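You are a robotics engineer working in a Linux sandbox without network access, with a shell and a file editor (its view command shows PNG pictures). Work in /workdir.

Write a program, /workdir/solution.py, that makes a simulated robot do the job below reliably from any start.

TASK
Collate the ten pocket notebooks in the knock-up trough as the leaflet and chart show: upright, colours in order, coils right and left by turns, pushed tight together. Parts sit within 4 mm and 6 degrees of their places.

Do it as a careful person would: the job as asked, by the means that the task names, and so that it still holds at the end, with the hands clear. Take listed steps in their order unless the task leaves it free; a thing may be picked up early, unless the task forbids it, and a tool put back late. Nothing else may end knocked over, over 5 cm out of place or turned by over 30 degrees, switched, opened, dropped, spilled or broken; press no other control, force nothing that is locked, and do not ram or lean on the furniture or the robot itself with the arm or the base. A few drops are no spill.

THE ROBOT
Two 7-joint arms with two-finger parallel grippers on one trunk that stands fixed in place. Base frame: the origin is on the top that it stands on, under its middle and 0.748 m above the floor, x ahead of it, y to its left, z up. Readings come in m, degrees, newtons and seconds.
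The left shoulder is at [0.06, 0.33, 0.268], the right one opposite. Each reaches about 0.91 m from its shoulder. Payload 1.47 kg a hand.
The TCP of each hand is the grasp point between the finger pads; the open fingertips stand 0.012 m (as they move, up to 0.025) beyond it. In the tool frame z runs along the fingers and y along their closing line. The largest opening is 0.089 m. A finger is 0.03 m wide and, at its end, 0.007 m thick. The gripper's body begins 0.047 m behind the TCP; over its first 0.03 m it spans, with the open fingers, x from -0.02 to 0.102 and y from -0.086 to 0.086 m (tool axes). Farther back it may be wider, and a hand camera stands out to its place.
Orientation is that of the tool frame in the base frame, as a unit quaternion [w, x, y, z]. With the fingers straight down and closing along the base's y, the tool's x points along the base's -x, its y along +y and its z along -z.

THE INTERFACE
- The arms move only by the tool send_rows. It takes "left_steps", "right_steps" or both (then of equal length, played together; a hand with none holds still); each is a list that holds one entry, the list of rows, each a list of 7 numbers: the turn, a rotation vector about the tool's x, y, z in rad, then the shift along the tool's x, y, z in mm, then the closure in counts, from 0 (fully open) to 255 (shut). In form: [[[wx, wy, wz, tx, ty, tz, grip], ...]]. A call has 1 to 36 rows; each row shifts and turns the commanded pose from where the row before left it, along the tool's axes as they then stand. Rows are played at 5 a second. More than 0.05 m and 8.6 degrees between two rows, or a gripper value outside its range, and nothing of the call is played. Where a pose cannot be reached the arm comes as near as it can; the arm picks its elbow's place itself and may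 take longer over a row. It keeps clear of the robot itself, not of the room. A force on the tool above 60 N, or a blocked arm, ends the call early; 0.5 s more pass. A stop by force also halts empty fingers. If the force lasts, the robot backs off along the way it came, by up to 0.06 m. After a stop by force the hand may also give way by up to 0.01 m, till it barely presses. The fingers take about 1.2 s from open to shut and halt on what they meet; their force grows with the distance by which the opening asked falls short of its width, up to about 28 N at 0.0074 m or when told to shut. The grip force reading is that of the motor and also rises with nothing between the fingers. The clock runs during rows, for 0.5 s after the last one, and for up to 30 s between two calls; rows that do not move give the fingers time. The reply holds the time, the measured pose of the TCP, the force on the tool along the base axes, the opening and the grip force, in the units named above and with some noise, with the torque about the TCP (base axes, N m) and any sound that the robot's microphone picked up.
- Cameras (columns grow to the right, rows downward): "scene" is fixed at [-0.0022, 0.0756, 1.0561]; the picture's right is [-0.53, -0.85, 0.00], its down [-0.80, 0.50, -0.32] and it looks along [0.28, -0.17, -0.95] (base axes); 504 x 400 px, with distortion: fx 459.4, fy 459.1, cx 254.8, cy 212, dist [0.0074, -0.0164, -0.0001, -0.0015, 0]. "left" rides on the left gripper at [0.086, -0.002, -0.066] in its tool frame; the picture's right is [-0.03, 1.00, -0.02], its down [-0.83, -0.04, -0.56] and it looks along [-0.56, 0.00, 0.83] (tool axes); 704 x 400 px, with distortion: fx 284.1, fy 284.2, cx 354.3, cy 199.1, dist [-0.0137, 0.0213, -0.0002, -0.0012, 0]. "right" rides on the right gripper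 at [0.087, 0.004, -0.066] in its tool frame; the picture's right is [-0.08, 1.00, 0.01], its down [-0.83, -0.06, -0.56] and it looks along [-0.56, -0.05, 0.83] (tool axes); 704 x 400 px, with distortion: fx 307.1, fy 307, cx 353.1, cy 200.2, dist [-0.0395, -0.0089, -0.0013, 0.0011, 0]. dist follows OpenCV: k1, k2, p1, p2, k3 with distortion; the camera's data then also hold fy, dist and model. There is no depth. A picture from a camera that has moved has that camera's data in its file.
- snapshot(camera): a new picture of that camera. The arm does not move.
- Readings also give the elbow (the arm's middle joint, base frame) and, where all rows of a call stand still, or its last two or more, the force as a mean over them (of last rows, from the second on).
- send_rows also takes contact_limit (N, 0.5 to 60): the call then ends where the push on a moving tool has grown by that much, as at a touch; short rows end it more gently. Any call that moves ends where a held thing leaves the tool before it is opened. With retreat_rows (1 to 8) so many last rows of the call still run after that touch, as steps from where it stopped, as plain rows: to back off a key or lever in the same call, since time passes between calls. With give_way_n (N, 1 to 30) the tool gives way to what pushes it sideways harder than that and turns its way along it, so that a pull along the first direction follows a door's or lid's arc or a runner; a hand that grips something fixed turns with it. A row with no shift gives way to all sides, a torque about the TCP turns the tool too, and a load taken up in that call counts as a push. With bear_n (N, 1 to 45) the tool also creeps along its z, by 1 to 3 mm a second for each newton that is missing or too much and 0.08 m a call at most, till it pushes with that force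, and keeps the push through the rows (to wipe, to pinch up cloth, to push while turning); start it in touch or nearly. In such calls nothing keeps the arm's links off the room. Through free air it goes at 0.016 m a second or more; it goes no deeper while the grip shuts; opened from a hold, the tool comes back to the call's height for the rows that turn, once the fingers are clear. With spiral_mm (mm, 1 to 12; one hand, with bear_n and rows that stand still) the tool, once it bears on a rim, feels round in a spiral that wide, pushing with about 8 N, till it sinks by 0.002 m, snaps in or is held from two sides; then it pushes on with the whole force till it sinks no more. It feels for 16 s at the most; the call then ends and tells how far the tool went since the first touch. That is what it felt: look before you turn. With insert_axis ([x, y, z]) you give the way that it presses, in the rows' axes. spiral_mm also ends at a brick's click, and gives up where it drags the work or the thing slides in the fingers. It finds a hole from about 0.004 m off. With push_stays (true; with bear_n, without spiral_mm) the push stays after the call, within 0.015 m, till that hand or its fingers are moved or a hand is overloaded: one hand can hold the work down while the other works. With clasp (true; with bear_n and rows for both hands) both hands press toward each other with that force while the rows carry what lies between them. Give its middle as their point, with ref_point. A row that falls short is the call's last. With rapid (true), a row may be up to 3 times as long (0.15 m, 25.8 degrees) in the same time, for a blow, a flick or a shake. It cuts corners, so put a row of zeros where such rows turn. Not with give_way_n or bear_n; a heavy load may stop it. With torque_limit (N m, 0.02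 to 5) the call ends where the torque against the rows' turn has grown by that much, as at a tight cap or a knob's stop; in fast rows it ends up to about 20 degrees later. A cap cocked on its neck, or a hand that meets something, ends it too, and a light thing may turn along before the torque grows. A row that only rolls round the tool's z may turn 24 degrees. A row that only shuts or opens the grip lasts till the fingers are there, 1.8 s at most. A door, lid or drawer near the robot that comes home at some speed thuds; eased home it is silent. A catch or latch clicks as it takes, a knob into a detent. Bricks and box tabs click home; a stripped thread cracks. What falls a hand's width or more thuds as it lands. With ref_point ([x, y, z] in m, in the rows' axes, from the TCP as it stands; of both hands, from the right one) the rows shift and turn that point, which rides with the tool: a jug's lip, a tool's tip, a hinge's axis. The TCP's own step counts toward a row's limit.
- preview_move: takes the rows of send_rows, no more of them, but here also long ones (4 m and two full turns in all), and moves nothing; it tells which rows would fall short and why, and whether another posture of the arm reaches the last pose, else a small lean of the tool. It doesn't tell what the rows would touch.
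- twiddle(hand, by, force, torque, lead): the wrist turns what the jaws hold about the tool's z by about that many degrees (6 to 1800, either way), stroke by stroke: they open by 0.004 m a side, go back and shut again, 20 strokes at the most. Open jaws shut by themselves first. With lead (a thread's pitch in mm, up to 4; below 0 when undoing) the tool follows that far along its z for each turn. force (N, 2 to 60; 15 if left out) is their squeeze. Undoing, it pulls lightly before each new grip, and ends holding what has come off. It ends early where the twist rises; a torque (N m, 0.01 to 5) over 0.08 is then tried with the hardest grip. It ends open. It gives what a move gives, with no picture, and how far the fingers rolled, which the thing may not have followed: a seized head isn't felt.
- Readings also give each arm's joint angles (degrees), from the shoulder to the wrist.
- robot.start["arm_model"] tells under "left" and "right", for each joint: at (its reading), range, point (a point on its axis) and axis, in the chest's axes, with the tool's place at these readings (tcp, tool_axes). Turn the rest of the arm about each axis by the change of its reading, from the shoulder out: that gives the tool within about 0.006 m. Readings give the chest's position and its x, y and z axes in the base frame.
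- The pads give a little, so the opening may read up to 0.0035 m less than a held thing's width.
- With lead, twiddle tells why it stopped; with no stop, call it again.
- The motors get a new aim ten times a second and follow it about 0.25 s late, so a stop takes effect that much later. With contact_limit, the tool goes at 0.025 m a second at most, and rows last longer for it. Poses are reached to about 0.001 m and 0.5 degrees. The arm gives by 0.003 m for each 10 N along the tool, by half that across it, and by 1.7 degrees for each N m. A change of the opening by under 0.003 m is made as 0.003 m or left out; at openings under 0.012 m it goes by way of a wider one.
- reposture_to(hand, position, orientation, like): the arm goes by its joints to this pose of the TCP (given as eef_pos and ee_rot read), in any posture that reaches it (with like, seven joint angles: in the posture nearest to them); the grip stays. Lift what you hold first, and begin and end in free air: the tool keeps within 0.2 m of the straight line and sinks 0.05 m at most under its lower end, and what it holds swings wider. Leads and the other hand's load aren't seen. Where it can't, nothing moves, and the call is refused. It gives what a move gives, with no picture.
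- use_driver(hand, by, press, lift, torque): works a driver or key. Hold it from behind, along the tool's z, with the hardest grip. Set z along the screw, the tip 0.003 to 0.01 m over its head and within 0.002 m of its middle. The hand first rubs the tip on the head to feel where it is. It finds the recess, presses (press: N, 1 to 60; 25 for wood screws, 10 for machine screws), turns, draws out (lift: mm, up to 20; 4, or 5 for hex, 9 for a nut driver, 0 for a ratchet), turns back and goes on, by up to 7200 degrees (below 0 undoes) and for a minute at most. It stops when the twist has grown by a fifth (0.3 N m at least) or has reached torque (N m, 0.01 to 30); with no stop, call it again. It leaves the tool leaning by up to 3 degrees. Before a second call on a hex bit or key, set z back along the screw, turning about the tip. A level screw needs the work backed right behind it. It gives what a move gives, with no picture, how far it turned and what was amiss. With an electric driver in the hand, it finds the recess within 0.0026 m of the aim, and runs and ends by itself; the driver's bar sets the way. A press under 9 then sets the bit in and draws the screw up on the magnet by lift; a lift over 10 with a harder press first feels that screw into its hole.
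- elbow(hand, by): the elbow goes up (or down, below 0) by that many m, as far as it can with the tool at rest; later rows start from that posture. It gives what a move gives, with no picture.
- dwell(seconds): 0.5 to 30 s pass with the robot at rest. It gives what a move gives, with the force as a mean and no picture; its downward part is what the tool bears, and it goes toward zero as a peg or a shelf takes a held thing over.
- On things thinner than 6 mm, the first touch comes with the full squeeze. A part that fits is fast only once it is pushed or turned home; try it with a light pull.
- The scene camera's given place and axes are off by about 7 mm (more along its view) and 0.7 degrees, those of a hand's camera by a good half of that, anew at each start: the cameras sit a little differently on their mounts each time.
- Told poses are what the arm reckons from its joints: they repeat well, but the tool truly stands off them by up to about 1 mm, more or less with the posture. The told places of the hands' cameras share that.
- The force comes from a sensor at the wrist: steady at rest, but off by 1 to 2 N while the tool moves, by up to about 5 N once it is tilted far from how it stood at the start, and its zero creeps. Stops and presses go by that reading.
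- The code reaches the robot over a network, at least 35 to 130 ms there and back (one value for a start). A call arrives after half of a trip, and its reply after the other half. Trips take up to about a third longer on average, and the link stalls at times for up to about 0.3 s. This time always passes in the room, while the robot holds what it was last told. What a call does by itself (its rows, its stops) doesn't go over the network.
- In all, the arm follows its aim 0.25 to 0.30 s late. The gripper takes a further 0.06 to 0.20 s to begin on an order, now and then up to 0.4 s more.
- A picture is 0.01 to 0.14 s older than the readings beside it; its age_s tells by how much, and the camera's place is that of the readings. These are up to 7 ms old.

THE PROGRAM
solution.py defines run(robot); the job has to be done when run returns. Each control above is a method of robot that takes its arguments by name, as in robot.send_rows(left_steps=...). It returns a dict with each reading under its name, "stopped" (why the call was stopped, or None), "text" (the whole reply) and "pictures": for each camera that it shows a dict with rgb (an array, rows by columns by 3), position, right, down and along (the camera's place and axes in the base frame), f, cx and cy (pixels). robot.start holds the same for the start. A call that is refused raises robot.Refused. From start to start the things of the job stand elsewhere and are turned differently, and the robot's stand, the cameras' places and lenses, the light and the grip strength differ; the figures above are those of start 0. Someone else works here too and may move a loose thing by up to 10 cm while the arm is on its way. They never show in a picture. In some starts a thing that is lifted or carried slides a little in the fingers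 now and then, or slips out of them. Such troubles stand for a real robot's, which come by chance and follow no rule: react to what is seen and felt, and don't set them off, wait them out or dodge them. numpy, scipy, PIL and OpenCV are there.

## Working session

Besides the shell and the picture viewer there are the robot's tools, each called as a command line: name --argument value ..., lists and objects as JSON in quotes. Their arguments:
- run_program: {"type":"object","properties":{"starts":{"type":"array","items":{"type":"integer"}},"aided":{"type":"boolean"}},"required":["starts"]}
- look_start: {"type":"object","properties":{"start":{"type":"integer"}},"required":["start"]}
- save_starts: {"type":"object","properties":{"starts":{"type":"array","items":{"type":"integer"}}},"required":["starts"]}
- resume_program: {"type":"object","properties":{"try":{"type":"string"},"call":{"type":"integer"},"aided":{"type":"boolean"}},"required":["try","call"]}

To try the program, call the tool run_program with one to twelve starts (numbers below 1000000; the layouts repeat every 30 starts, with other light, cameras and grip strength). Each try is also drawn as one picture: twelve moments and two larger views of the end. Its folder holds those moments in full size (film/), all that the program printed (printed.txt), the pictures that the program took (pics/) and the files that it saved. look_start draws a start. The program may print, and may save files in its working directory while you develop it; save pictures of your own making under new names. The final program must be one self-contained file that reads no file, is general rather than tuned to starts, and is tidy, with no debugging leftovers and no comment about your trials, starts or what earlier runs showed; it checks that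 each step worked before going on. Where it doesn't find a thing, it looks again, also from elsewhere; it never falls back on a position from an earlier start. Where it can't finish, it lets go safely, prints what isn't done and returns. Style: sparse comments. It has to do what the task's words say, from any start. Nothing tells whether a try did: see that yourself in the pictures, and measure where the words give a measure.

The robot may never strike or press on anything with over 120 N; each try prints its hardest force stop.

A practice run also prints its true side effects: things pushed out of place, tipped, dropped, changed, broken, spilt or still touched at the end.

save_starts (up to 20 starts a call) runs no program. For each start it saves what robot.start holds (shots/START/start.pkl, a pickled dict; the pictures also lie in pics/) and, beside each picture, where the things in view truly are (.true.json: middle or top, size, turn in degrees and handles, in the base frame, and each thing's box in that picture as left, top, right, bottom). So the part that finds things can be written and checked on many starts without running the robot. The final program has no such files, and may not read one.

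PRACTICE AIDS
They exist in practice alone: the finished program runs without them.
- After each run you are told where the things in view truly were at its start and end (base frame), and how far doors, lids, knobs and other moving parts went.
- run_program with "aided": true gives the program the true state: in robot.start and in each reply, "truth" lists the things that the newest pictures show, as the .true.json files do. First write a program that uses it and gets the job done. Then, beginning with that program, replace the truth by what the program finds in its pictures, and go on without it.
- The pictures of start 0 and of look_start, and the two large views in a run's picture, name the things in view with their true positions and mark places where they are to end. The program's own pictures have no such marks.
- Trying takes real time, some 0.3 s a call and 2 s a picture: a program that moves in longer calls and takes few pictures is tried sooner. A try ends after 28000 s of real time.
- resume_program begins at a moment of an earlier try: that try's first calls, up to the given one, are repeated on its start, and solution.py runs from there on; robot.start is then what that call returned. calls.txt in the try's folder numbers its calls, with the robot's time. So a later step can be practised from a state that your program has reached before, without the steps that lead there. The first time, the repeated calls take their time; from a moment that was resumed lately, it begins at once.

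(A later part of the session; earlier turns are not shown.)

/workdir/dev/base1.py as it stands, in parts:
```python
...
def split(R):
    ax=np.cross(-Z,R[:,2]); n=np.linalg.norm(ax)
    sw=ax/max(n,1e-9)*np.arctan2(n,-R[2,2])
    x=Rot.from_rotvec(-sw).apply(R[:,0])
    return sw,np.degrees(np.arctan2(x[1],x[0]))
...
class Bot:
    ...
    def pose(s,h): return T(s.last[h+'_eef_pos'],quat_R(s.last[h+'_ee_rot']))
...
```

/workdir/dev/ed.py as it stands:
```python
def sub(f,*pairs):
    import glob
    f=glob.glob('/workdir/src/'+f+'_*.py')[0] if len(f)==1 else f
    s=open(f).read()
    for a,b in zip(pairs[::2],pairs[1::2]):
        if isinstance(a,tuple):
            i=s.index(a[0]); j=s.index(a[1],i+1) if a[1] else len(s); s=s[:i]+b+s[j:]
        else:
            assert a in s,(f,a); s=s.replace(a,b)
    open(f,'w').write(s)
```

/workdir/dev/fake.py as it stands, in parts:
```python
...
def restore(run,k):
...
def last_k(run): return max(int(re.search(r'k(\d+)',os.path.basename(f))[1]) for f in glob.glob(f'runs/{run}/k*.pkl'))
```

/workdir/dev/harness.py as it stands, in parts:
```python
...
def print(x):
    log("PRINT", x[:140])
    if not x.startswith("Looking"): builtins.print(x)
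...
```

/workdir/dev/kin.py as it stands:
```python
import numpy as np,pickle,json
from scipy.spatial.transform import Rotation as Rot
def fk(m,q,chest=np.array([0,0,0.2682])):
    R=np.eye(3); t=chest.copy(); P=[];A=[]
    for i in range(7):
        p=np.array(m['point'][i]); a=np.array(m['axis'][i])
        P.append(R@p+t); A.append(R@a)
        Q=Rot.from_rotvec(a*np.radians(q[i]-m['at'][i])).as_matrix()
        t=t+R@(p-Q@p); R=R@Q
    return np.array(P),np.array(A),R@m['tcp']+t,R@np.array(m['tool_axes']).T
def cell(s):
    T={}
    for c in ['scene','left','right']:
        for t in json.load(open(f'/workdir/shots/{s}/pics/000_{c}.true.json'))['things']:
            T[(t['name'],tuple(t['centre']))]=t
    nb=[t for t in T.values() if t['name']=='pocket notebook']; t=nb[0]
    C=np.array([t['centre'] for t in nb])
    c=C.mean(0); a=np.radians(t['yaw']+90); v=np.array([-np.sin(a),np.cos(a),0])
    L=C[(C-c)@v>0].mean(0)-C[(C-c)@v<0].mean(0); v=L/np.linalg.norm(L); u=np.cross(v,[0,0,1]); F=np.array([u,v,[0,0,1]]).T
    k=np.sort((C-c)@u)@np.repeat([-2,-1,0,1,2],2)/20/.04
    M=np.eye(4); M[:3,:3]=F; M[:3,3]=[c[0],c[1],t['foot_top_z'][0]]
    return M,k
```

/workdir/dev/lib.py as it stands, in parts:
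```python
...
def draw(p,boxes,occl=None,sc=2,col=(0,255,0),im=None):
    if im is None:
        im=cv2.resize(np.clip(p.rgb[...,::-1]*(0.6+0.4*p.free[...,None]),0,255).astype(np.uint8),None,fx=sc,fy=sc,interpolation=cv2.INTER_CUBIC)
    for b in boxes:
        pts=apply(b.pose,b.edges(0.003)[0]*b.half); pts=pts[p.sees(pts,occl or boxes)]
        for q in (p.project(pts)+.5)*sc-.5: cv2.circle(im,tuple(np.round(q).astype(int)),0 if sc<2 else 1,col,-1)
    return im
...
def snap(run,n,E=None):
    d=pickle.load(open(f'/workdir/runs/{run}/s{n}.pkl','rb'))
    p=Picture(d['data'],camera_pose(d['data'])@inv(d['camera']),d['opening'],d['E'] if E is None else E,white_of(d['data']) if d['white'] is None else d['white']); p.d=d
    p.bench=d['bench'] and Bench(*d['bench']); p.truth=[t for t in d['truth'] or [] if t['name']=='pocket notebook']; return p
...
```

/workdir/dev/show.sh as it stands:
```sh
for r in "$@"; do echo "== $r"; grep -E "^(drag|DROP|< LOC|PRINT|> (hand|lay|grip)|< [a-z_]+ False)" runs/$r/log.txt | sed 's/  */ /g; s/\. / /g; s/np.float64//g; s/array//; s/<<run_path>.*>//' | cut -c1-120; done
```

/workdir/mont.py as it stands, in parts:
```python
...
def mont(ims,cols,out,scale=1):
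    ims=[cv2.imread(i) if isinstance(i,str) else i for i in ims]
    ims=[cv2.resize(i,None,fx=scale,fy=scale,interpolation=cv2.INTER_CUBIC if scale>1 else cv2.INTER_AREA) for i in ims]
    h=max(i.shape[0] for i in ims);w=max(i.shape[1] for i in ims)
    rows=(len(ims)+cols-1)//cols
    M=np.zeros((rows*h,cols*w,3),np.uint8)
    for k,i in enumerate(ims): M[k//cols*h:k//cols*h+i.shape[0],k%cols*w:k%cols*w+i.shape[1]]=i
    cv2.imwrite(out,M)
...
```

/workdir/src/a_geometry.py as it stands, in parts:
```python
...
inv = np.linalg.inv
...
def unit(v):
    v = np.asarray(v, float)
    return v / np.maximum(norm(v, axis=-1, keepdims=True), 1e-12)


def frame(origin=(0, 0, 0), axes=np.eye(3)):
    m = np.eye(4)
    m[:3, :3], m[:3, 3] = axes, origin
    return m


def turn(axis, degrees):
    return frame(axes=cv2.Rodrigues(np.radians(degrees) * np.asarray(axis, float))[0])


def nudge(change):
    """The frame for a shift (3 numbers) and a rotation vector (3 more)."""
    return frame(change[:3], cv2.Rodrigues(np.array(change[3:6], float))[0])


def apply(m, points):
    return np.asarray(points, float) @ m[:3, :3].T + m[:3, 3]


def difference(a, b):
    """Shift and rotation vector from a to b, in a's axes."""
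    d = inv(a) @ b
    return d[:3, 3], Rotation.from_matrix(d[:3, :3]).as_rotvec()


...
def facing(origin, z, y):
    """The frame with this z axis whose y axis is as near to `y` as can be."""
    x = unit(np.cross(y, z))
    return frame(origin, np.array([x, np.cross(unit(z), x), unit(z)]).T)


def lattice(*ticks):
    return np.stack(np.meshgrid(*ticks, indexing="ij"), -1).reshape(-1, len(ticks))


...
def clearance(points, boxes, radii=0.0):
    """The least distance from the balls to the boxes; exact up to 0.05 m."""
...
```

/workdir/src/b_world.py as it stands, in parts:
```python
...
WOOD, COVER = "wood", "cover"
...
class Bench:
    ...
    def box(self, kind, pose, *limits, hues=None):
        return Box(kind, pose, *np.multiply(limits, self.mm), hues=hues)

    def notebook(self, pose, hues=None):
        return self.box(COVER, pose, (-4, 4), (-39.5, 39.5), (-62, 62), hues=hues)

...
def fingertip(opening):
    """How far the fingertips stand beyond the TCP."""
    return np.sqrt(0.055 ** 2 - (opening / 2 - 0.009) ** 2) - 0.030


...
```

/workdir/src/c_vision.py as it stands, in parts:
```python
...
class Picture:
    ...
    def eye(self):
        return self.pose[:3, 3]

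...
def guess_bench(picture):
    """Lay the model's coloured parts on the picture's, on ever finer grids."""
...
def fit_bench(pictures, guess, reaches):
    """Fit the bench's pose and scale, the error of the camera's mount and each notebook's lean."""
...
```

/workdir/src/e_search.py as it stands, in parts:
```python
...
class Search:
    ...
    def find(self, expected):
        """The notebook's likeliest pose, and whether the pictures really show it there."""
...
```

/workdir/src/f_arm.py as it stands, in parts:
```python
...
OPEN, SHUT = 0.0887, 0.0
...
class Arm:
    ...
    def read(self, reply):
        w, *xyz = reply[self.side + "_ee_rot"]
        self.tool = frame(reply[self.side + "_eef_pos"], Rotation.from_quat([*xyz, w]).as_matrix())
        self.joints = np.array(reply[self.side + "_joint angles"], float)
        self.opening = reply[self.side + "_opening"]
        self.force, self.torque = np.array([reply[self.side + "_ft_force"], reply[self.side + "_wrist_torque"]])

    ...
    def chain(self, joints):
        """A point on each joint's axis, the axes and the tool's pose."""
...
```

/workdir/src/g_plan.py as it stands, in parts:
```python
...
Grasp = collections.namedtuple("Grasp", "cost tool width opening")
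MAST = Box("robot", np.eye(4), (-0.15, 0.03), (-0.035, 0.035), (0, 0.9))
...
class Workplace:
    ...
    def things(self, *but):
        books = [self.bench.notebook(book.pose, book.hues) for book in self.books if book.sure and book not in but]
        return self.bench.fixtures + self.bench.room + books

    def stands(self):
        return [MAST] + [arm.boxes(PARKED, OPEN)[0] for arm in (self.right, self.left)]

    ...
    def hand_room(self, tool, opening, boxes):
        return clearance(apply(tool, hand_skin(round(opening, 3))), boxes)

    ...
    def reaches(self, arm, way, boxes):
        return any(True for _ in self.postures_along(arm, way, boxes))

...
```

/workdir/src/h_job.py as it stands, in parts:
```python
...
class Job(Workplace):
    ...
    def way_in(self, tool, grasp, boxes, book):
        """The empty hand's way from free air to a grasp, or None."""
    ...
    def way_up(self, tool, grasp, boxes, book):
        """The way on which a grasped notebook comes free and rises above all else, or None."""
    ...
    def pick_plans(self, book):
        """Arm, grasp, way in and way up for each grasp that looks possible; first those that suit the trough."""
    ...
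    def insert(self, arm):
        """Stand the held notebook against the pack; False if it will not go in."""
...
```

```bash
cd /workdir && cat > dev/t7.py <<'EOF'
from fake import *
for n in (1,2,4,6,7,8,12,14,25):
    run=f'020_start{n}'; j=restore(run,last_k(run)); B=j.bench
    for book in [b for b in j.books if b.astray and b not in j.pack]:
        P=inv(B.pose)@book.pose
        print(run,'s %.3f'%B.scale,(P[:3,3]*1000).round(),'n',P[:3,0].round(2),'head',P[:3,2],'in racks',[i for i,b in enumerate(j.books) if not b.astray],'pack',len(j.pack))
        boxes=j.things(book)+j.stands(); bk=B.notebook(np.eye(4)); res=[]
        for lean,flip,z,beyond in itertools.product(range(-165,181,15),(1,-1),(-.055,-.04,-.02,0,.02,.04,.055),(-.0018,)):
            ap=apply(turn(Y,lean),-Z)
            if abs(ap[0])<.8: continue
            depth=np.sign(ap[0])*(bk.half[0]+beyond-.015*abs(ap[2]))
            tool=book.pose@facing((depth,0,z),ap,flip*Y)@frame(-fingertip(B.wide-.002)*Z)
            if tool[2,2]>0: continue
            op=min(OPEN,B.wide+.012)
            rs=[min(j.hand_room(tool,o,[b]) for o in (op,B.wide)) for b in boxes]; i=int(np.argmin(rs))
            g=Grasp(0,inv(book.pose)@tool,B.wide,op); wi=j.way_in(tool,g,boxes,book); wu=wi and j.way_up(tool,g,boxes,book)
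            res.append((round(rs[i]*1000,1),lean,flip,z,i,boxes[i].kind,bool(wi),bool(wu),wu and [a.side for a in (j.right,j.left) if j.reaches(a,wi+wu,j.things(book))]))
        for r in sorted(res,reverse=True)[:4]: print('   ',r)
print([(i,b.kind) for i,b in enumerate(boxes)])
EOF
python3 dev/t7.py 2>&1 | sed 's/np.float64//'; grep -B3 -A3 "held thing left" runs/020_start1/log.txt | cut -c1-200 | tail -32
```

```text
020_start1 s 0.932 [ 88. 107.  -6.] n [0. 0. 1.] head [ 1.   0.1 -0. ] in racks [0, 1, 2, 3] pack 5
    ((1.3), 105, -1, 0.04, 19, 'table', True, True, ['right', 'left'])
    ((1.2), 120, 1, 0.04, 19, 'table', False, False, None)
    ((1.2), 120, -1, 0.04, 19, 'table', False, False, None)
    ((1.1), 120, -1, 0.055, 19, 'table', True, True, ['right', 'left'])
020_start2 s 0.949 [ 88. 100.  -2.] n [-0.  -0.1 -1. ] head [-1.  -0.3  0. ] in racks [0, 1, 3, 4, 5, 6, 7, 9] pack 0
    ((-3.5), -120, -1, 0.04, 33, 'cover', False, False, None)
    ((-3.7), -75, 1, 0, 1, 'wood', False, False, None)
    ((-3.7), -75, -1, 0, 1, 'wood', False, False, None)
    ((-3.8), -60, -1, -0.055, 33, 'cover', False, False, None)
020_start2 s 0.949 [118. -80.  -5.] n [ 0.  0. -1.] head [0.6 0.8 0. ] in racks [0, 1, 3, 4, 5, 6, 7, 9] pack 0
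    ((-3.4), -120, -1, -0.04, 38, 'cover', False, False, None)
    ((-3.6), -105, 1, -0.055, 38, 'cover', False, False, None)
    ((-3.6), -105, -1, -0.055, 38, 'cover', False, False, None)
    ((-3.8), -120, -1, -0.055, 38, 'cover', False, False, None)
020_start4 s 0.999 [ 73. -93.  -0.] n [ 0.  -0.2  1. ] head [ 1.  0. -0.] in racks [0, 1, 2, 3] pack 4
    ((0.2), 105, -1, 0.055, 19, 'table', False, False, None)
    ((0.1), 120, 1, 0.055, 19, 'table', False, False, None)
    ((0.1), 120, -1, 0.055, 19, 'table', False, False, None)
    ((-2.6), 105, -1, 0.04, 13, 'wood', False, False, None)
020_start4 s 0.999 [-192.  -49.   -6.] n [-0. -0. -1.] head [ 0.4 -0.9  0. ] in racks [0, 1, 2, 3] pack 4
    ((2.6), -75, 1, 0.055, 19, 'table', False, False, None)
    ((2.6), -75, 1, 0.04, 19, 'table', True, True, ['left'])
    ((2.6), -75, 1, 0.02, 19, 'table', True, True, ['left'])
    ((2.6), -75, 1, 0, 19, 'table', True, True, ['left'])
020_start6 s 1.026 [105. -50.   1.] n [ 0.2 -0.   1. ] head [ 0.  1. -0.] in racks [0, 1] pack 7
    ((-17.7), 90, 1, 0.02, 22, 'boards', False, False, None)
    ((-17.7), 90, 1, 0, 22, 'boards', False, False, None)
    ((-17.7), 90, 1, -0.02, 22, 'boards', False, False, None)
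    ((-17.7), 90, 1, -0.04, 22, 'boards', False, False, None)
020_start7 s 0.986 [-25. 111.  -0.] n [ 0.  -0.1  1. ] head [-1.   0.1  0. ] in racks [0, 1, 2, 3, 5, 9] pack 2
    ((-3.8), 75, 1, -0.055, 36, 'cover', False, False, None)
    ((-3.8), 75, -1, -0.055, 36, 'cover', False, False, None)
    ((-3.9), 60, 1, -0.055, 32, 'cover', False, False, None)
    ((-3.9), 60, -1, -0.055, 32, 'cover', False, False, None)
020_start7 s 0.986 [109. -83.   1.] n [ 0.1 -0.1  1. ] head [ 0.8 -0.6 -0.1] in racks [0, 1, 2, 3, 5, 9] pack 2
    ((-3.3), 90, -1, -0.04, 36, 'cover', False, False, None)
    ((-3.5), 105, -1, -0.02, 37, 'cover', False, False, None)
    ((-3.9), 120, 1, -0.02, 37, 'cover', False, False, None)
    ((-3.9), 75, -1, -0.055, 36, 'cover', False, False, None)
020_start8 s 1.022 [ 88. -94.   1.] n [-0.   0.2 -1. ] head [ 1.  0. -0.] in racks [0, 1, 2] pack 6
    ((1.2), -105, 1, 0.04, 19, 'table', True, True, ['right', 'left'])
    ((1.0), -120, 1, 0.055, 19, 'table', False, False, None)
    ((0.1), -120, 1, 0.04, 18, 'wood', False, False, None)
    ((0.1), -120, -1, 0.04, 18, 'wood', False, False, None)
020_start12 s 0.993 [106.  33.   1.] n [-0.1 -0.  -1. ] head [ 1.   0.  -0.1] in racks [0, 1, 2, 3] pack 5
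    ((-3.4), -90, 1, 0, 36, 'cover', False, False, None)
    ((-3.5), -75, 1, -0.04, 38, 'cover', False, False, None)
    ((-3.6), -120, 1, 0.02, 35, 'cover', False, False, None)
    ((-3.8), -90, 1, -0.02, 36, 'cover', False, False, None)
020_start14 s 1.001 [104.  90.   1.] n [-0.  -0.2 -1. ] head [ 1.   0.1 -0. ] in racks [0, 1, 2, 3] pack 5
    ((-1.3), -105, 1, 0.02, 10, 'wood', False, False, None)
    ((-2.7), -90, 1, 0, 10, 'wood', False, False, None)
    ((-3.2), -60, 1, -0.055, 10, 'wood', False, False, None)
    ((-3.2), -105, 1, 0, 1, 'wood', False, False, None)
020_start25 s 0.997 [67. 99. -0.] n [-0.  -0.2 -1. ] head [ 1.  -0.1 -0. ] in racks [0, 1] pack 7
    ((0.9), -105, 1, 0.055, 19, 'table', False, False, None)
    ((-2.0), -90, 1, 0.055, 23, 'boards', False, False, None)
    ((-3.5), -90, 1, 0.04, 5, 'wood', False, False, None)
    ((-4.1), -105, 1, 0.04, 10, 'wood', False, False, None)
[(0, 'steel'), (1, 'wood'), (2, 'wood'), (3, 'wood'), (4, 'wood'), (5, 'wood'), (6, 'wood'), (7, 'wood'), (8, 'wood'), (9, 'wood'), (10, 'wood'), (11, 'wood'), (12, 'wood'), (13, 'wood'), (14, 'wood'), (15, 'wood'), (16, 'wood'), (17, 'wood'), (18, 'wood'), (19, 'table'), (20, 'steel'), (21, 'steel'), (22, 'boards'), (23, 'boards'), (24, 'shelves'), (25, 'wall'), (26, 'wall'), (27, 'boards'), (28, 'boards'), (29, 'boards'), (30, 'cover'), (31, 'cover'), (32, 'cover'), (33, 'cover'), (34, 'cover'), (35, 'cover'), (36, 'cover'), (37, 'cover'), (38, 'cover'), (39, 'robot'), (40, 'robot'), (41, 'robot')]
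> insert 205 right 
< insert False cpu 0
> hand_over 205 right 
206 repost r 391.1 [-130.  -43.  196.] [ 32.  -9.  -0. 144.  57.  77.  31.] F [1.1, 0.4, -0.1] o 0.0444  held thing left the tool; the commanded pose is n
PRINT Looking again: a notebook slipped out of the fingers
> locate 206  
207 repost r 393.6 [ -18. -169.  171.] [ 34. -26.   2. 150.  -0.  57. -51.] F [0.2, -0.4, -0.5] o 0.0 
--
> insert 237 right 
< insert False cpu 0
> hand_over 237 right 
238 repost r 461.6 [-215.  -28.  161.] [ 60. -24.   3. 156.  43.  47.  64.] F [0.7, -0.1, -0.2] o 0.0408  held thing left the tool; the commanded pose is n
PRINT Looking again: a notebook slipped out of the fingers
> locate 238  
239 repost r 464.2 [-164.   -4.  126.] [ 59.  -1.   4. 134.  16.  58. 146.] F [0.5, 0.2, -0.7] o 0.0 
--
> insert 356 right 
< insert False cpu 0
> hand_over 356 right 
357 repost r 737.7 [ 55.  59. 187.] [ 57.  21.   1.  97. -25.  74. -57.] F [-0.2, 0.8, -0.7] o 0.0508  held thing left the tool; the commanded pose is n
PRINT Looking again: a notebook slipped out of the fingers
> locate 357  
358 repost r 739.5 [ 49. 123. 125.] [ 57.  21.  -1. 111. -19.  38. -18.] F [0.7, 0.5, 0.0] o 0.0 
```

```bash
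cd /workdir && for f in runs/01[2-9]*/log.txt runs/020*/log.txt; do python3 - $f <<'EOF'
import sys,re
L=open(sys.argv[1]).read().split('\n')
for i,l in enumerate(L):
    if l.startswith('< LOC'): loc=l
    if l.startswith('> grip') and re.search(r'0\.0[78]\d?\)\)',l):
        os_=[re.search(r' o ([\d.]+)',m)[1] for m in L[i+1:i+14] if re.search(r' o ([\d.]+)',m)]
        print(sys.argv[1].split('/')[1],l[2:].replace('np.float64',''),loc[6:28],loc[loc.find('err'):][10:32],re.search(r'\[.*?\]',L[i+2])[0],os_[2:8],'SLIP' if any('held thing' in m for m in L[i:i+14]) else '')
EOF
done
```

```text
015_start3 grip 42 right ((4.7), (0.082)) [106.  24.  97.] n [0. ([-0.2, -0.2, -0.6]),  [ 83.  -6. 111.] ['0.0822', '0.0822', '0.0822', '0.0822', '0.0149', '0.0149'] 
015_start3 grip 117 right ((4.8), (0.082)) [ 34. -96.  41.] n [ 0 ([-0.5,  0.6, -0.1]),  [ 34. -96.  55.] ['0.0825', '0.0825', '0.0825', '0.0825', '0.0825'] 
015_start3 grip 298 right ((4.4), (0.082)) [-38. 191.  60.] n [-0 ([-0.5, -0.5,  0.2]),  [-34. 191.  66.] ['0.0822', '0.0822', '0.0822', '0.0825', '0.0239', '0.0239'] 
016_start11 grip 211 right ((5.1), (0.074)) [-158. -122.   -6.] n  ([-0.2,  0.4, -0.4]),  [-158. -123.   10.] ['0.0745', '0.0745', '0.0741', '0.0741', '0.023', '0.023'] 
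018_start13 grip 163 right ((5.0), (0.086)) [143. -88.  44.] n [ 0 ([ 1.6,  2.7, -0.3]),  [131. -88.  41.] ['0.0864', '0.0864', '0.0864', '0.0864', '0.0228', '0.0228'] 
020_start1 grip 200 right ((5.1), (0.074)) [  -5. -200.   33.] n  ([-0.2, -0. , -0. ]),  [  -5. -201.   49.] ['0.074', '0.0736', '0.0736', '0.0444', '0.0', '0.0888'] SLIP
020_start1 grip 232 right ((5.1), (0.074)) [-217.   12.   -6.] n  ([-0.3, -0.3,  0.6]),  [-218.   12.   10.] ['0.0736', '0.0736', '0.0736', '0.0408', '0.0', '0.0884'] SLIP
020_start1 grip 256 right ((5.3), (0.074)) [-251.   10.   -7.] n  ([ 0.2,  0. , -0.2]),  [-233.    2.   10.] ['0.074', '0.0736', '0.0736', '0.0736', '0.0232', '0.0232'] 
020_start1 grip 351 right ((5.8), (0.074)) [101. 108.  -6.] n [-0 ([ 0.1, -0.1,  0. ]),  [118. 108.  13.] ['0.0736', '0.0732', '0.0732', '0.0508', '0.0', '0.0888'] SLIP
020_start12 grip 142 right ((4.6), (0.078)) [ 27. -96.  35.] n [ 0 ([ 0.3, -0.6,  0.4]),  [ 27. -96.  49.] ['0.0787', '0.0787', '0.0787', '0.0787', '0.0228', '0.0228'] 
020_start25 grip 318 right ((5.4), (0.079)) [-147.  -96.   -3.] n  ([ 0.3,  0.1, -2.2]),  [-145.  -97.   15.] ['0.0791', '0.0791', '0.0791', '0.0791', '0.0791', '0.0227'] 
020_start37 grip 179 right ((5.4), (0.078)) [-172.  -92.   -6.] n  ([ 0.3, -0.4, -0.5]),  [-167.  -93.   12.] ['0.0784', '0.0784', '0.0784', '0.0784', '0.0228', '0.0228'] 
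020_start37 grip 266 right ((4.4), (0.078)) [  51. -121.   25.] n  ([ 0.7, -0.6, -0.3]),  [  49. -122.   34.] ['0.078', '0.078', '0.078', '0.078', '0.078', '0.0228'] 
020_start4 grip 389 right ((4.6), (0.079)) [ 61. 125.  38.] n [ 0 ([-0.3, -0. , -0.4]),  [ 62. 124.  50.] ['0.0792', '0.0792', '0.0792', '0.0792', '0.0226', '0.0226'] 
020_start6 grip 263 right ((4.1), (0.081)) [111. 164.  53.] n [ 0 ([-0.4, -0. , -1.3]),  [109. 163.  56.] ['0.0812', '0.0812', '0.0812', '0.0812', '0.0224', '0.0224'] 
```

```bash
cd /workdir && cat > dev/t8.py <<'EOF'
from lib import *
ims=[]
for run,back in (('020_start4',2),('020_start6',2),('020_start8',3),('020_start25',2)):
    n=len(glob.glob(f'runs/{run}/s[0-9]*.pkl'))-back; p=snap(run,n); B=p.bench
    p.rgb=255*(p.rgb/255)**0.6
    im=draw(p,B.fixtures[:1],B.fixtures,sc=2); im=draw(p,B.room[1:4],B.fixtures,sc=2,col=(255,0,0),im=im); ims.append(im[:,250:1150])
mont(ims,2,'v/a.png')
EOF
python3 dev/t8.py
```

```text
(no output)
```

View /workdir/v/a.png

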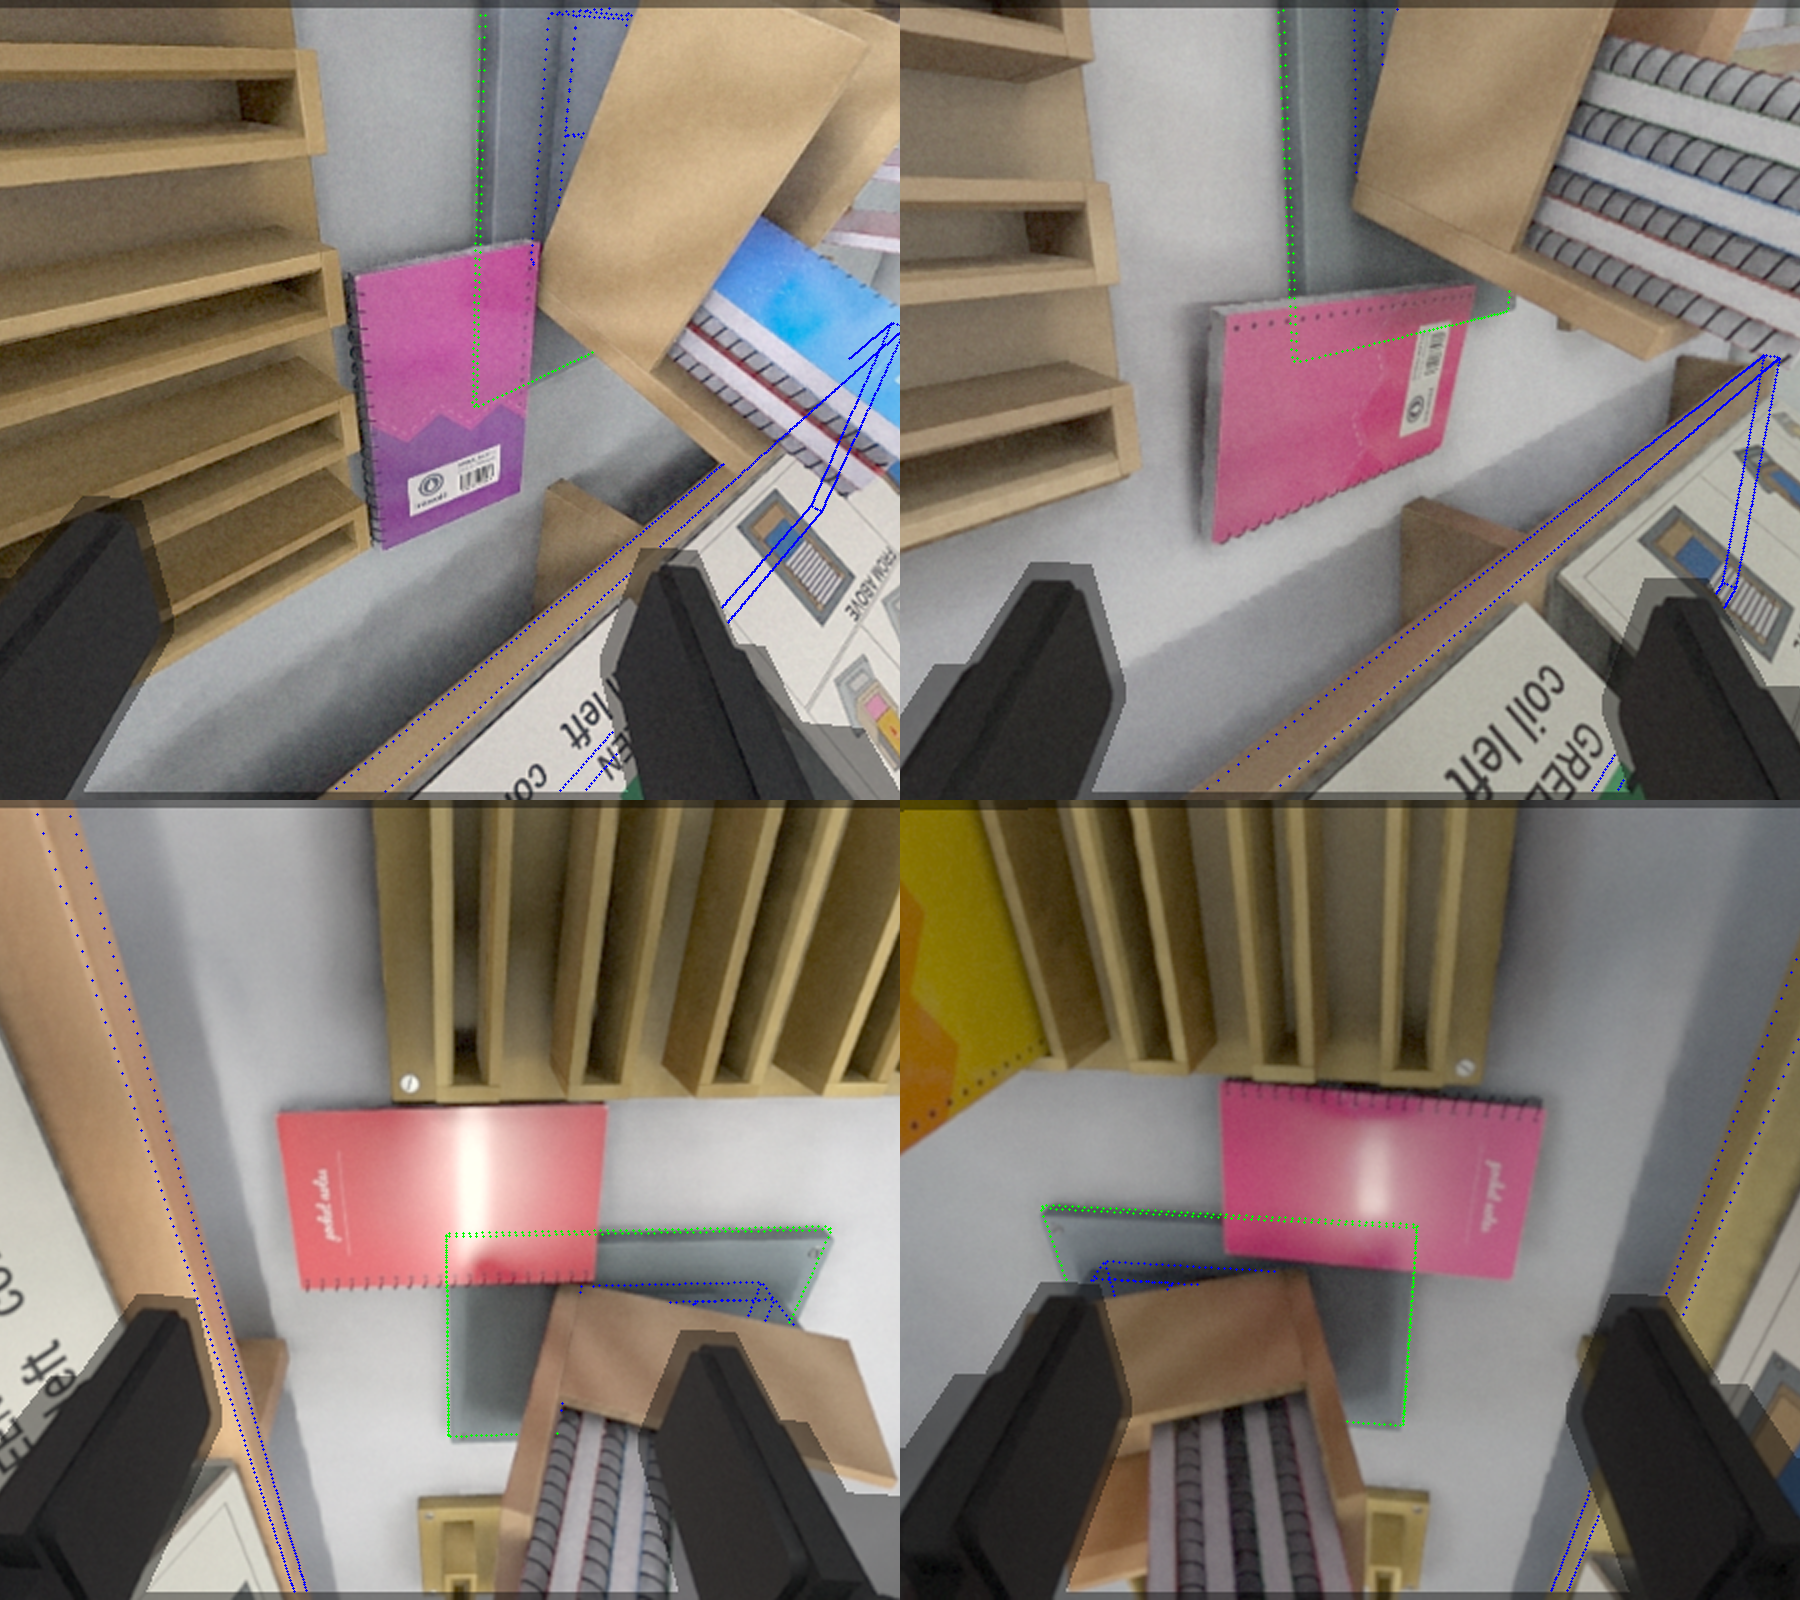

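```bash
cd /workdir && grep -A3 "^drag" runs/020_start7/log.txt | cut -c1-170; echo; grep -n -B14 -A6 "^172 " runs/020_start12/log.txt | cut -c1-190; echo; sed -n '/^> hand_over 8/,/^> locate/p' runs/020_start4/log.txt | head -30 | cut -c1-190
```

```text
drag True [-135.2  -36.2    0. ]
168 send_r r 342.6 [-35.  90.  47.] [ 88.  10. -20. 137.   6.  33. 123.] F [-0.1, -1.5, 0.8] o 0.0 and): the force on the tool changed by as much as 
169 send_r r 350.2 [-169.   54.   15.] [ 96.   1. -14. 158.  -0.  21. 143.] F [2.5, 0.3, 5.3] o 0.0 
170 send_r r 353.6 [-167.   54.   84.] [ 94. -13. -12. 156.  -4.  37. 146.] F [-0.6, -0.5, -0.2] o 0.0 
--
drag True [-52. -30.   0.]
190 send_r r 423.3 [-51. 122.  46.] [ 64.  10.  -2. 145. -75.   1. -10.] F [-0.6, -1.1, 0.8] o 0.0 and): the force on the tool changed by as much as 
191 send_r r 427.1 [-97.  99.  25.] [  67.    9.   -1.  146. -105.    3.   23.] F [-0.4, -0.8, 0.3] o 0.0 
192 send_r r 430.5 [-114.   78.   88.] [ 75. -12.  -5. 163. -50.   6. -28.] F [-0.8, -0.8, -0.1] o 0.0 
--
drag True [-140.    0.    0.]
213 send_r l 500.1 [-22. 107.  47.] [ 53.  -3.   4. 152.  -6.  45. -28.] F [0.5, -0.2, 0.9] o 0.0 nd): the force on the tool changed by as much as w
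214 send_r l 507.8 [-162.  115.   19.] [ 64.  -2.  18. 157.   4.  39. -11.] F [2.8, 0.8, 4.3] o 0.0 
215 send_r l 511.2 [-159.   98.   86.] [ 64. -11.  17. 151.   6.  54. -13.] F [0.3, 0.0, 0.3] o 0.0 
--
drag True [-150.    0.    0.]
235 send_r l 590.1 [-1. 94. 28.] [ 49.  -4.   3. 160.   0.  24. -38.] F [0.3, 0.2, 1.7] o 0.0 nd): the force on the tool changed by as much as w
236 send_r l 597.9 [-141.   92.   16.] [ 60.  -6.  19. 165.   5.  20. -15.] F [3.0, 1.6, 5.9] o 0.0 
237 send_r l 598.9 [-150.   92.   16.] [ 61.  -5.  20. 165.   5.  21. -14.] F [2.4, 2.0, 4.3] o 0.0 

196-> insert 157 left 
197-158 repost r 311.1 [ 65.  -3. 756.] [ 37.   0.  -2.  24.  -0. 115.  -0.] F [-0.2, 0.2, -0.2] o 0.0885 
198-< insert False cpu 0
199-> hand_over 158 left 
200-159 repost l 314.3 [-109.   53.  210.] [ 26. -35.  34. 160.  94.  51.  51.] F [0.7, 0.4, -0.4] o 0.008 
201-161 send_r r 316.2 [ 65.  -3. 756.] [ 37.  -0.  -2.  26.  -0. 114.  -0.] F [0.0, 0.3, -0.3] o 0.0228 
202-162 repost l 317.1 [-109.   53.  210.] [ 26. -35.  34. 160.  94.  51.  51.] F [0.8, 0.1, -0.6] o 0.008 
203-164 repost l 322.3 [-86.  52. 307.] [ 35. -45.  36. 148.  25.  36. 160.] F [0.1, 0.5, -0.4] o 0.008 
204-166 repost r 326.6 [  -6. -122.  310.] [ -31.  -16.   -2.  146.   47.  123. -159.] F [0.2, -0.3, -0.5] o 0.0228 
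205-> grip 167 right (np.float64(0.0), np.float64(0.008))
206-168 send_r r 327.4 [-19. -95. 307.] [ -30.  -20.   -1.  151.   51.  121. -157.] F [-0.1, -0.1, -0.6] o 0.0228 
207-169 send_r r 329.7 [-34. -58. 305.] [ -27.  -26.    2.  157.   57.  118. -154.] F [0.0, -0.4, -0.6] o 0.0228 
208-170 send_r r 331.1 [-34. -58. 304.] [ -27.  -26.    2.  157.   57.  118. -154.] F [-0.9, -0.6, -0.5] o 0.008 
209-171 send_r l 332.3 [-86.  52. 307.] [ 35. -45.  36. 148.  25.  36. 159.] F [0.7, 0.5, -0.2] o 0.0236 
210:172 send_r l 335.1 [-111.   78.  353.] [ 32. -55.  34. 144.  29.  51. 155.] F [0.6, 0.1, -0.2] o 0.0236 nd): the arm was blocked; the commanded pose is no
211-PRINT Looking again: stopped in row 6 (left hand): the arm was blocked; the commanded pose is now the measured one
212-> insert 172 right 
213-173 repost l 339.1 [ 39. 262. 756.] [ 33.  -0.   2.  26.   0. 115.   0.] F [0.2, 0.6, -0.1] o 0.0236 
214-174 reposture_to right [ 30. -18.   0. 122.   7.  85. 125.] REFUSED it found no way there; nothing moved
215-175 repost r 342.8 [-21. -63. 255.] [  2. -22.   1. 140.  32. 102. -15.] F [-0.1, -0.2, -0.3] o 0.008 
216-176 repost r 346.4 [ 66.   0. 288.] [ 30. -17.   0. 122.   7.  85. 124.] F [0.1, -0.2, -0.3] o 0.008 
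```

```bash
cd /workdir && cat > dev/t9.py <<'EOF'
from fake import *
j=restore('020_start12',172); a=j.left; B=j.bench
print(B.pose[:3,3]*1000,np.degrees(np.arctan2(B.pose[1,0],B.pose[0,0])))
print(apply(inv(B.pose),a.chain(a.joints)[0])*1000, a.chain(a.joints)[0]*1000)
for b in j.things()+[MAST]:
    c=a.clearance(a.joints,[b])
    if c<.05: print(b.kind,c)
EOF
python3 dev/t9.py; grep -n -A22 "^> insert 8" runs/020_start4/log.txt | head -40 | cut -c1-190; ls runs/020_start12/film | head -20
```

```text
[ 278.3 -123.5    7.9] -5.649511384376501
[[-261.6  430.   260.1]
 [-261.6  430.   260.1]
 [-478.1  536.3  426.5]
 [-469.   498.9  462.2]
 [-252.4  226.8  510.2]
 [-252.4  226.8  510.2]
 [-170.   142.   475.1]] [[  60.3  330.1  268. ]
 [  60.3  330.1  268. ]
 [-144.6  457.2  434.4]
 [-139.3  419.1  470.1]
 [  49.4  127.   518.1]
 [  49.4  127.   518.1]
 [ 123.1   34.5  483. ]]
wall 0.016080069045021808
robot 0.02382428032775745
00_0s.png
01_32s.png
02_72s.png
03_106s.png
04_137s.png
05_191s.png
06_239s.png
07_335s.png
08_422s.png
09_524s.png
10_723s.png
11_772s.png
```

View /workdir/runs/020_start12/film/07_335s.png

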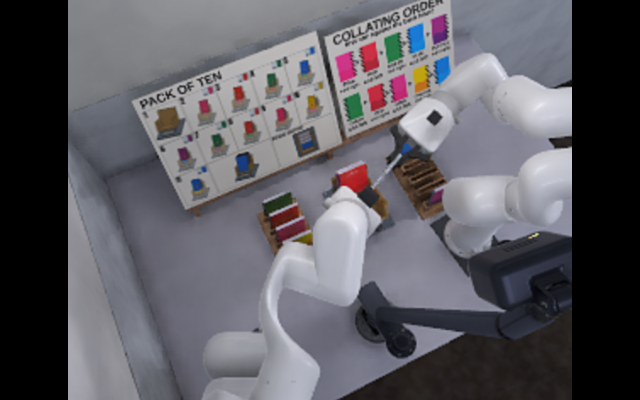

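```bash
cd /workdir && awk '/^8[0-9] |^9[0-9] |^10[0-3] /{p=1} /^104 /{p=0} p' runs/020_start4/log.txt | head -40 | cut -c1-170
```

```text
80 send_r r 144.5 [-131.  -46.  164.] [  76.  -45.   -0.  162.   -5.   67. -111.] F [0.0, -0.4, 0.1] o 0.0226 
81 repost r 146.1 [-131.  -47.  264.] [  76.  -48.   -0.  147.   -4.   85. -112.] F [0.1, -0.4, -0.1] o 0.0226 
82 repost r 149.5 [  70. -109.  755.] [ 39.   1.  -5.  23.   0. 116.  -0.] F [0.0, -0.2, -0.2] o 0.0226 
83 repost r 152.3 [-127.   22.  202.] [ 78.  -6.   4. 126.  -4.  93. 107.] F [-0.1, -0.4, 0.3] o 0.0226 
84 repost r 153.5 [-127.   22.  102.] [ 76.   3.   5. 134.  -5.  76. 109.] F [0.0, -0.5, 0.1] o 0.0226 
> grip 85 right (np.float64(2.7), np.float64(0.008))
86 send_r r 154.3 [-129.   14.   74.] [ 76.   5.   5. 137.  -5.  71. 109.] F [0.1, -0.1, 0.2] o 0.0226 
87 send_r r 156.8 [-135.  -12.   35.] [ 81.   7.  -1. 144.  -5.  62. 109.] F [0.0, -0.5, 0.1] o 0.0226 
88 send_r r 158.1 [-135.  -12.   36.] [ 82.   7.  -1. 144.  -6.  63. 109.] F [-0.1, -0.7, 0.3] o 0.0082 
89 send_r r 160.7 [-136.  -10.   81.] [ 81.   1.  -1. 142.  -5.  71. 109.] F [-0.1, -0.3, -0.4] o 0.0082 
90 send_r r 161.9 [-136.  -11.  196.] [ 80. -12.   1. 133.  -5.  92. 107.] F [0.0, -0.6, -0.3] o 0.0082 
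> insert 90 right 
< insert False cpu 0
> hand_over 90 right 
91 repost r 165.2 [-135.  -12.  297.] [ 78. -15.   2. 120.  -5. 109. 106.] F [-0.2, -0.4, -0.1] o 0.0082 
92 repost r 171.2 [-72.  13. 362.] [  75.  -83.   -1.  172.  -31.   34. -163.] F [0.3, -0.5, -0.7] o 0.0082 
94 send_r l 173.0 [127. 151. 755.] [ 42.   1.  -8.  23.   0. 116.  -0.] F [1.0, -0.1, 0.0] o 0.0218 
< hand_over False cpu 5
> lay_down 94 right 
95 repost r 178.8 [-143. -122.  163.] [  44.  -49.   -1.  164.   10.   84. -105.] F [0.1, -0.3, -0.5] o 0.0082 
97 send_r r 180.0 [-144. -121.   72.] [  46.  -37.   -1.  174.   13.   62. -108.] F [0.0, -0.2, -0.3] o 0.0082 
98 send_r r 181.5 [-143. -121.   61.] [  46.  -34.   -1.  175.   13.   58. -109.] F [0.1, -0.4, -0.3] o 0.0082 and): the force on the tool changed by as much as 
99 send_r r 182.9 [-143. -121.   61.] [  46.  -34.   -1.  175.   13.   58. -109.] F [0.1, -0.3, 0.0] o 0.0374 
100 send_r r 184.8 [-125. -122.  108.] [  44.  -39.   -2.  168.   10.   69. -108.] F [-0.2, -0.3, -0.2] o 0.0374 
> locate 100  
101 repost r 200.6 [-110.  -35.  160.] [ 48. -13.   2. 142.  19.  84. -57.] F [-0.2, -0.5, 0.0] o 0.0374 
102 send_r r 202.2 [-110.  -35.  160.] [ 48. -13.   2. 142.  19.  84. -57.] F [-0.2, -0.3, 0.1] o 0.0889 
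103 snap 15
```

```bash
cd /workdir && cp -r src /workdir/dev/src_020 && cat > /tmp/e.py <<'EOF'
import sys; sys.path.insert(0,'dev')
from ed import sub
sub('b','''[self.box("steel", pose, (-86, 86), (-70.8, 70.8), (-8, -5.5)),
                         self.box(WOOD''','[self.box(WOOD',
 '''        self.room = [self.table,
''','''        self.base = self.box("steel", pose, (-85, 85), (-69.5, 69.5), (-10, -0.7))
        self.room = [self.table, self.base,
''','(-1.2, -0.6), (0.1, 0.8)','(-1.2, -0.58), (0.1, 0.8)','(0.595, 0.8)','(0.575, 0.8)')
sub('g','itertools.product((-0.04, -0.02, 0, 0.02), (0.008, -0.0018))','itertools.product(np.linspace(-50, 50, 11) * bench.mm, (0.008, -0.0018))')
sub('h',('        for direction in (Z, unit(Z - tool','            top = out +'),'''        back, front = -tool[:3, 2], -self.bench.pose[:3, 0]
        directions = unit([Z, Z + back, back, Z + front, Z + 2 * front])
        for out in np.vstack([length * directions for length in (0.045, 0.025, 0.07)]):
''')
EOF
python3 /tmp/e.py; cat > dev/t10.py <<'EOF'
from lib import *
for run in sorted(os.path.basename(f) for f in glob.glob('runs/020*'))[:10]:
    n=len(glob.glob(f'runs/{run}/s[0-9]*.pkl')); old=snap(run,n-1)
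    ps=[snap(run,i,np.eye(4)) for i in range(6)]
    b,_,_,s0=fit_bench(ps[:1],guess_bench(ps[0]),(8,6,4,4))
    b,E,leans,s1=fit_bench(ps,b,(12,8,6,4,4,3,2,2))
    d=difference(old.bench.pose,b.pose); print(run,round(s0,2),round(s1,2),(d[0]*1e4).round(),(d[1]*573).round(),round(b.scale-old.bench.scale,4))
EOF
python3 dev/t10.py
```

```text
020_start1 0.98 0.97 [-0. -0. -0.] [0. 0. 0.] -0.0001
020_start12 0.93 0.96 [-0. -0. -0.] [0. 0. 0.] -0.0002
020_start14 0.97 0.98 [ 0. -0. -0.] [0. 0. 0.] -0.0001
020_start2 0.97 0.97 [-0. -0. -0.] [ 0.  0. -0.] -0.0002
020_start25 0.92 0.96 [ 0. -0.  1.] [0. 0. 0.] -0.0001
020_start37 0.97 0.98 [ 0. -0. -2.] [0. 0. 0.] 0.0001
020_start4 0.97 0.97 [-0.  0.  0.] [ 0.  0. -0.] -0.0
020_start6 0.97 0.98 [-0. -0. -0.] [0. 0. 0.] -0.0002
020_start7 0.91 0.96 [ 0. -0. -0.] [0. 0. 0.] 0.0001
020_start8 0.96 0.97 [ 0. -0. -1.] [0. 0. 0.] 0.0
```

```bash
cd /workdir && cat > dev/flat.py <<'EOF'
from fake import *
from scipy.optimize import linprog
def settle(B,x,y,yaw,up=1):
    """flat notebook resting on table/plates"""
    s=B.mm; P=frame((x,y,0))@turn(Z,yaw)@turn(Y,90)@turn(Z,0 if up>0 else 180)
    q=apply(P,lattice([0],np.linspace(-39.5,39.5,30),np.linspace(-62,62,40))*s)
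    h=np.where((np.abs(q[:,0])<85*s)&(np.abs(q[:,1])<69.5*s)|(np.abs(q[:,0])<105.8*s)&(np.abs(np.abs(q[:,1])-.2)<59*s),0,-10*s)
    d=q[:,:2]-(x,y); r=linprog([1,0,0],A_ub=-np.c_[np.ones(len(q)),d],b_ub=-h,bounds=[(None,None)]*3).x
    return B.pose@frame((x,y,r[0]+4*s))@nudge([0,0,0,r[2],-r[1],0])@frame((-x,-y,0))@P
if __name__=='__main__':
  for run in sys.argv[1:]:
    j=restore(run,last_k(run)); B=j.bench; st=[b for b in j.books if b.astray and b not in j.pack]; book=st[0]
    for b in st[1:]: b.sure=False
    print(run,B.scale,[i for i,b in enumerate(j.books) if not b.astray]); j.can_insert=lambda *a:True
    for y,yaw in ((.08,0),(.096,0),(.1,15),(.1,-15),(-.096,0)):
        o='';t=time.time()
        for x in np.arange(-.17,.16,.02):
            book.pose=settle(B,x,y,yaw); o+='#' if next(j.pick_plans(book),None) else '.'
        print(y,yaw,o,round(time.time()-t),flush=True)
EOF
python3 dev/flat.py 020_start2 020_start14
```

```text
020_start2 0.9493382720176726 [0, 1, 3, 4, 5, 6, 7, 9]
0.08 0 #######.....##... 76
0.096 0 ######........... 79
0.1 15 #######.......... 85
0.1 -15 ######......#.... 85
-0.096 0 ######........... 87
020_start14 1.0013624009129165 [0, 1, 2, 3]
0.08 0 .#####......##... 91
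Still running in the background as job /tmp/bash_jobs.1000/a6b7858dd5b2 (pid 5851).
```

```bash
cd /workdir; cat /tmp/bash_jobs.1000/a6b7858dd5b2/stdout; cat /tmp/bash_jobs.1000/a6b7858dd5b2/rc; diff -r dev/src_020 src
```

```text
020_start2 0.9493382720176726 [0, 1, 3, 4, 5, 6, 7, 9]
0.08 0 #######.....##... 76
0.096 0 ######........... 79
0.1 15 #######.......... 85
0.1 -15 ######......#.... 85
-0.096 0 ######........... 87
020_start14 1.0013624009129165 [0, 1, 2, 3]
0.08 0 .#####......##... 91
0.096 0 ..##.........##.. 98
0.1 15 ..####........... 108
diff -r dev/src_020/b_world.py src/b_world.py
19,20c19
<         self.fixtures = [self.box("steel", pose, (-86, 86), (-70.8, 70.8), (-8, -5.5)),
<                          self.box(WOOD, self.trough, (0, 10), (-50.8, 50.8), (-9.5, 97.9)),
---
>         self.fixtures = [self.box(WOOD, self.trough, (0, 10), (-50.8, 50.8), (-9.5, 97.9)),
30c29,30
<         self.room = [self.table,
---
>         self.base = self.box("steel", pose, (-85, 85), (-69.5, 69.5), (-10, -0.7))
>         self.room = [self.table, self.base,
35c35
<                      Box("shelves", pose, (-1.2, -0.6), (0.1, 0.8), (-1, 2)),
---
>                      Box("shelves", pose, (-1.2, -0.58), (0.1, 0.8), (-1, 2)),
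37c37
<                      Box("wall", pose, (-2, 2), (0.595, 0.8), (-1, 2))]
---
>                      Box("wall", pose, (-2, 2), (0.575, 0.8), (-1, 2))]
diff -r dev/src_020/g_plan.py src/g_plan.py
19c19
<         for z, beyond in itertools.product((-0.04, -0.02, 0, 0.02), (0.008, -0.0018)):
---
>         for z, beyond in itertools.product(np.linspace(-50, 50, 11) * bench.mm, (0.008, -0.0018)):
diff -r dev/src_020/h_job.py src/h_job.py
96,97c96,98
<         for direction in (Z, unit(Z - tool[:3, 2]), -tool[:3, 2], unit(Z - 2 * self.bench.pose[:3, 0])):
<             out = 0.045 * direction
---
>         back, front = -tool[:3, 2], -self.bench.pose[:3, 0]
>         directions = unit([Z, Z + back, back, Z + front, Z + 2 * front])
>         for out in np.vstack([length * directions for length in (0.045, 0.025, 0.07)]):cat: /tmp/bash_jobs.1000/a6b7858dd5b2/rc: No such file or directory
```

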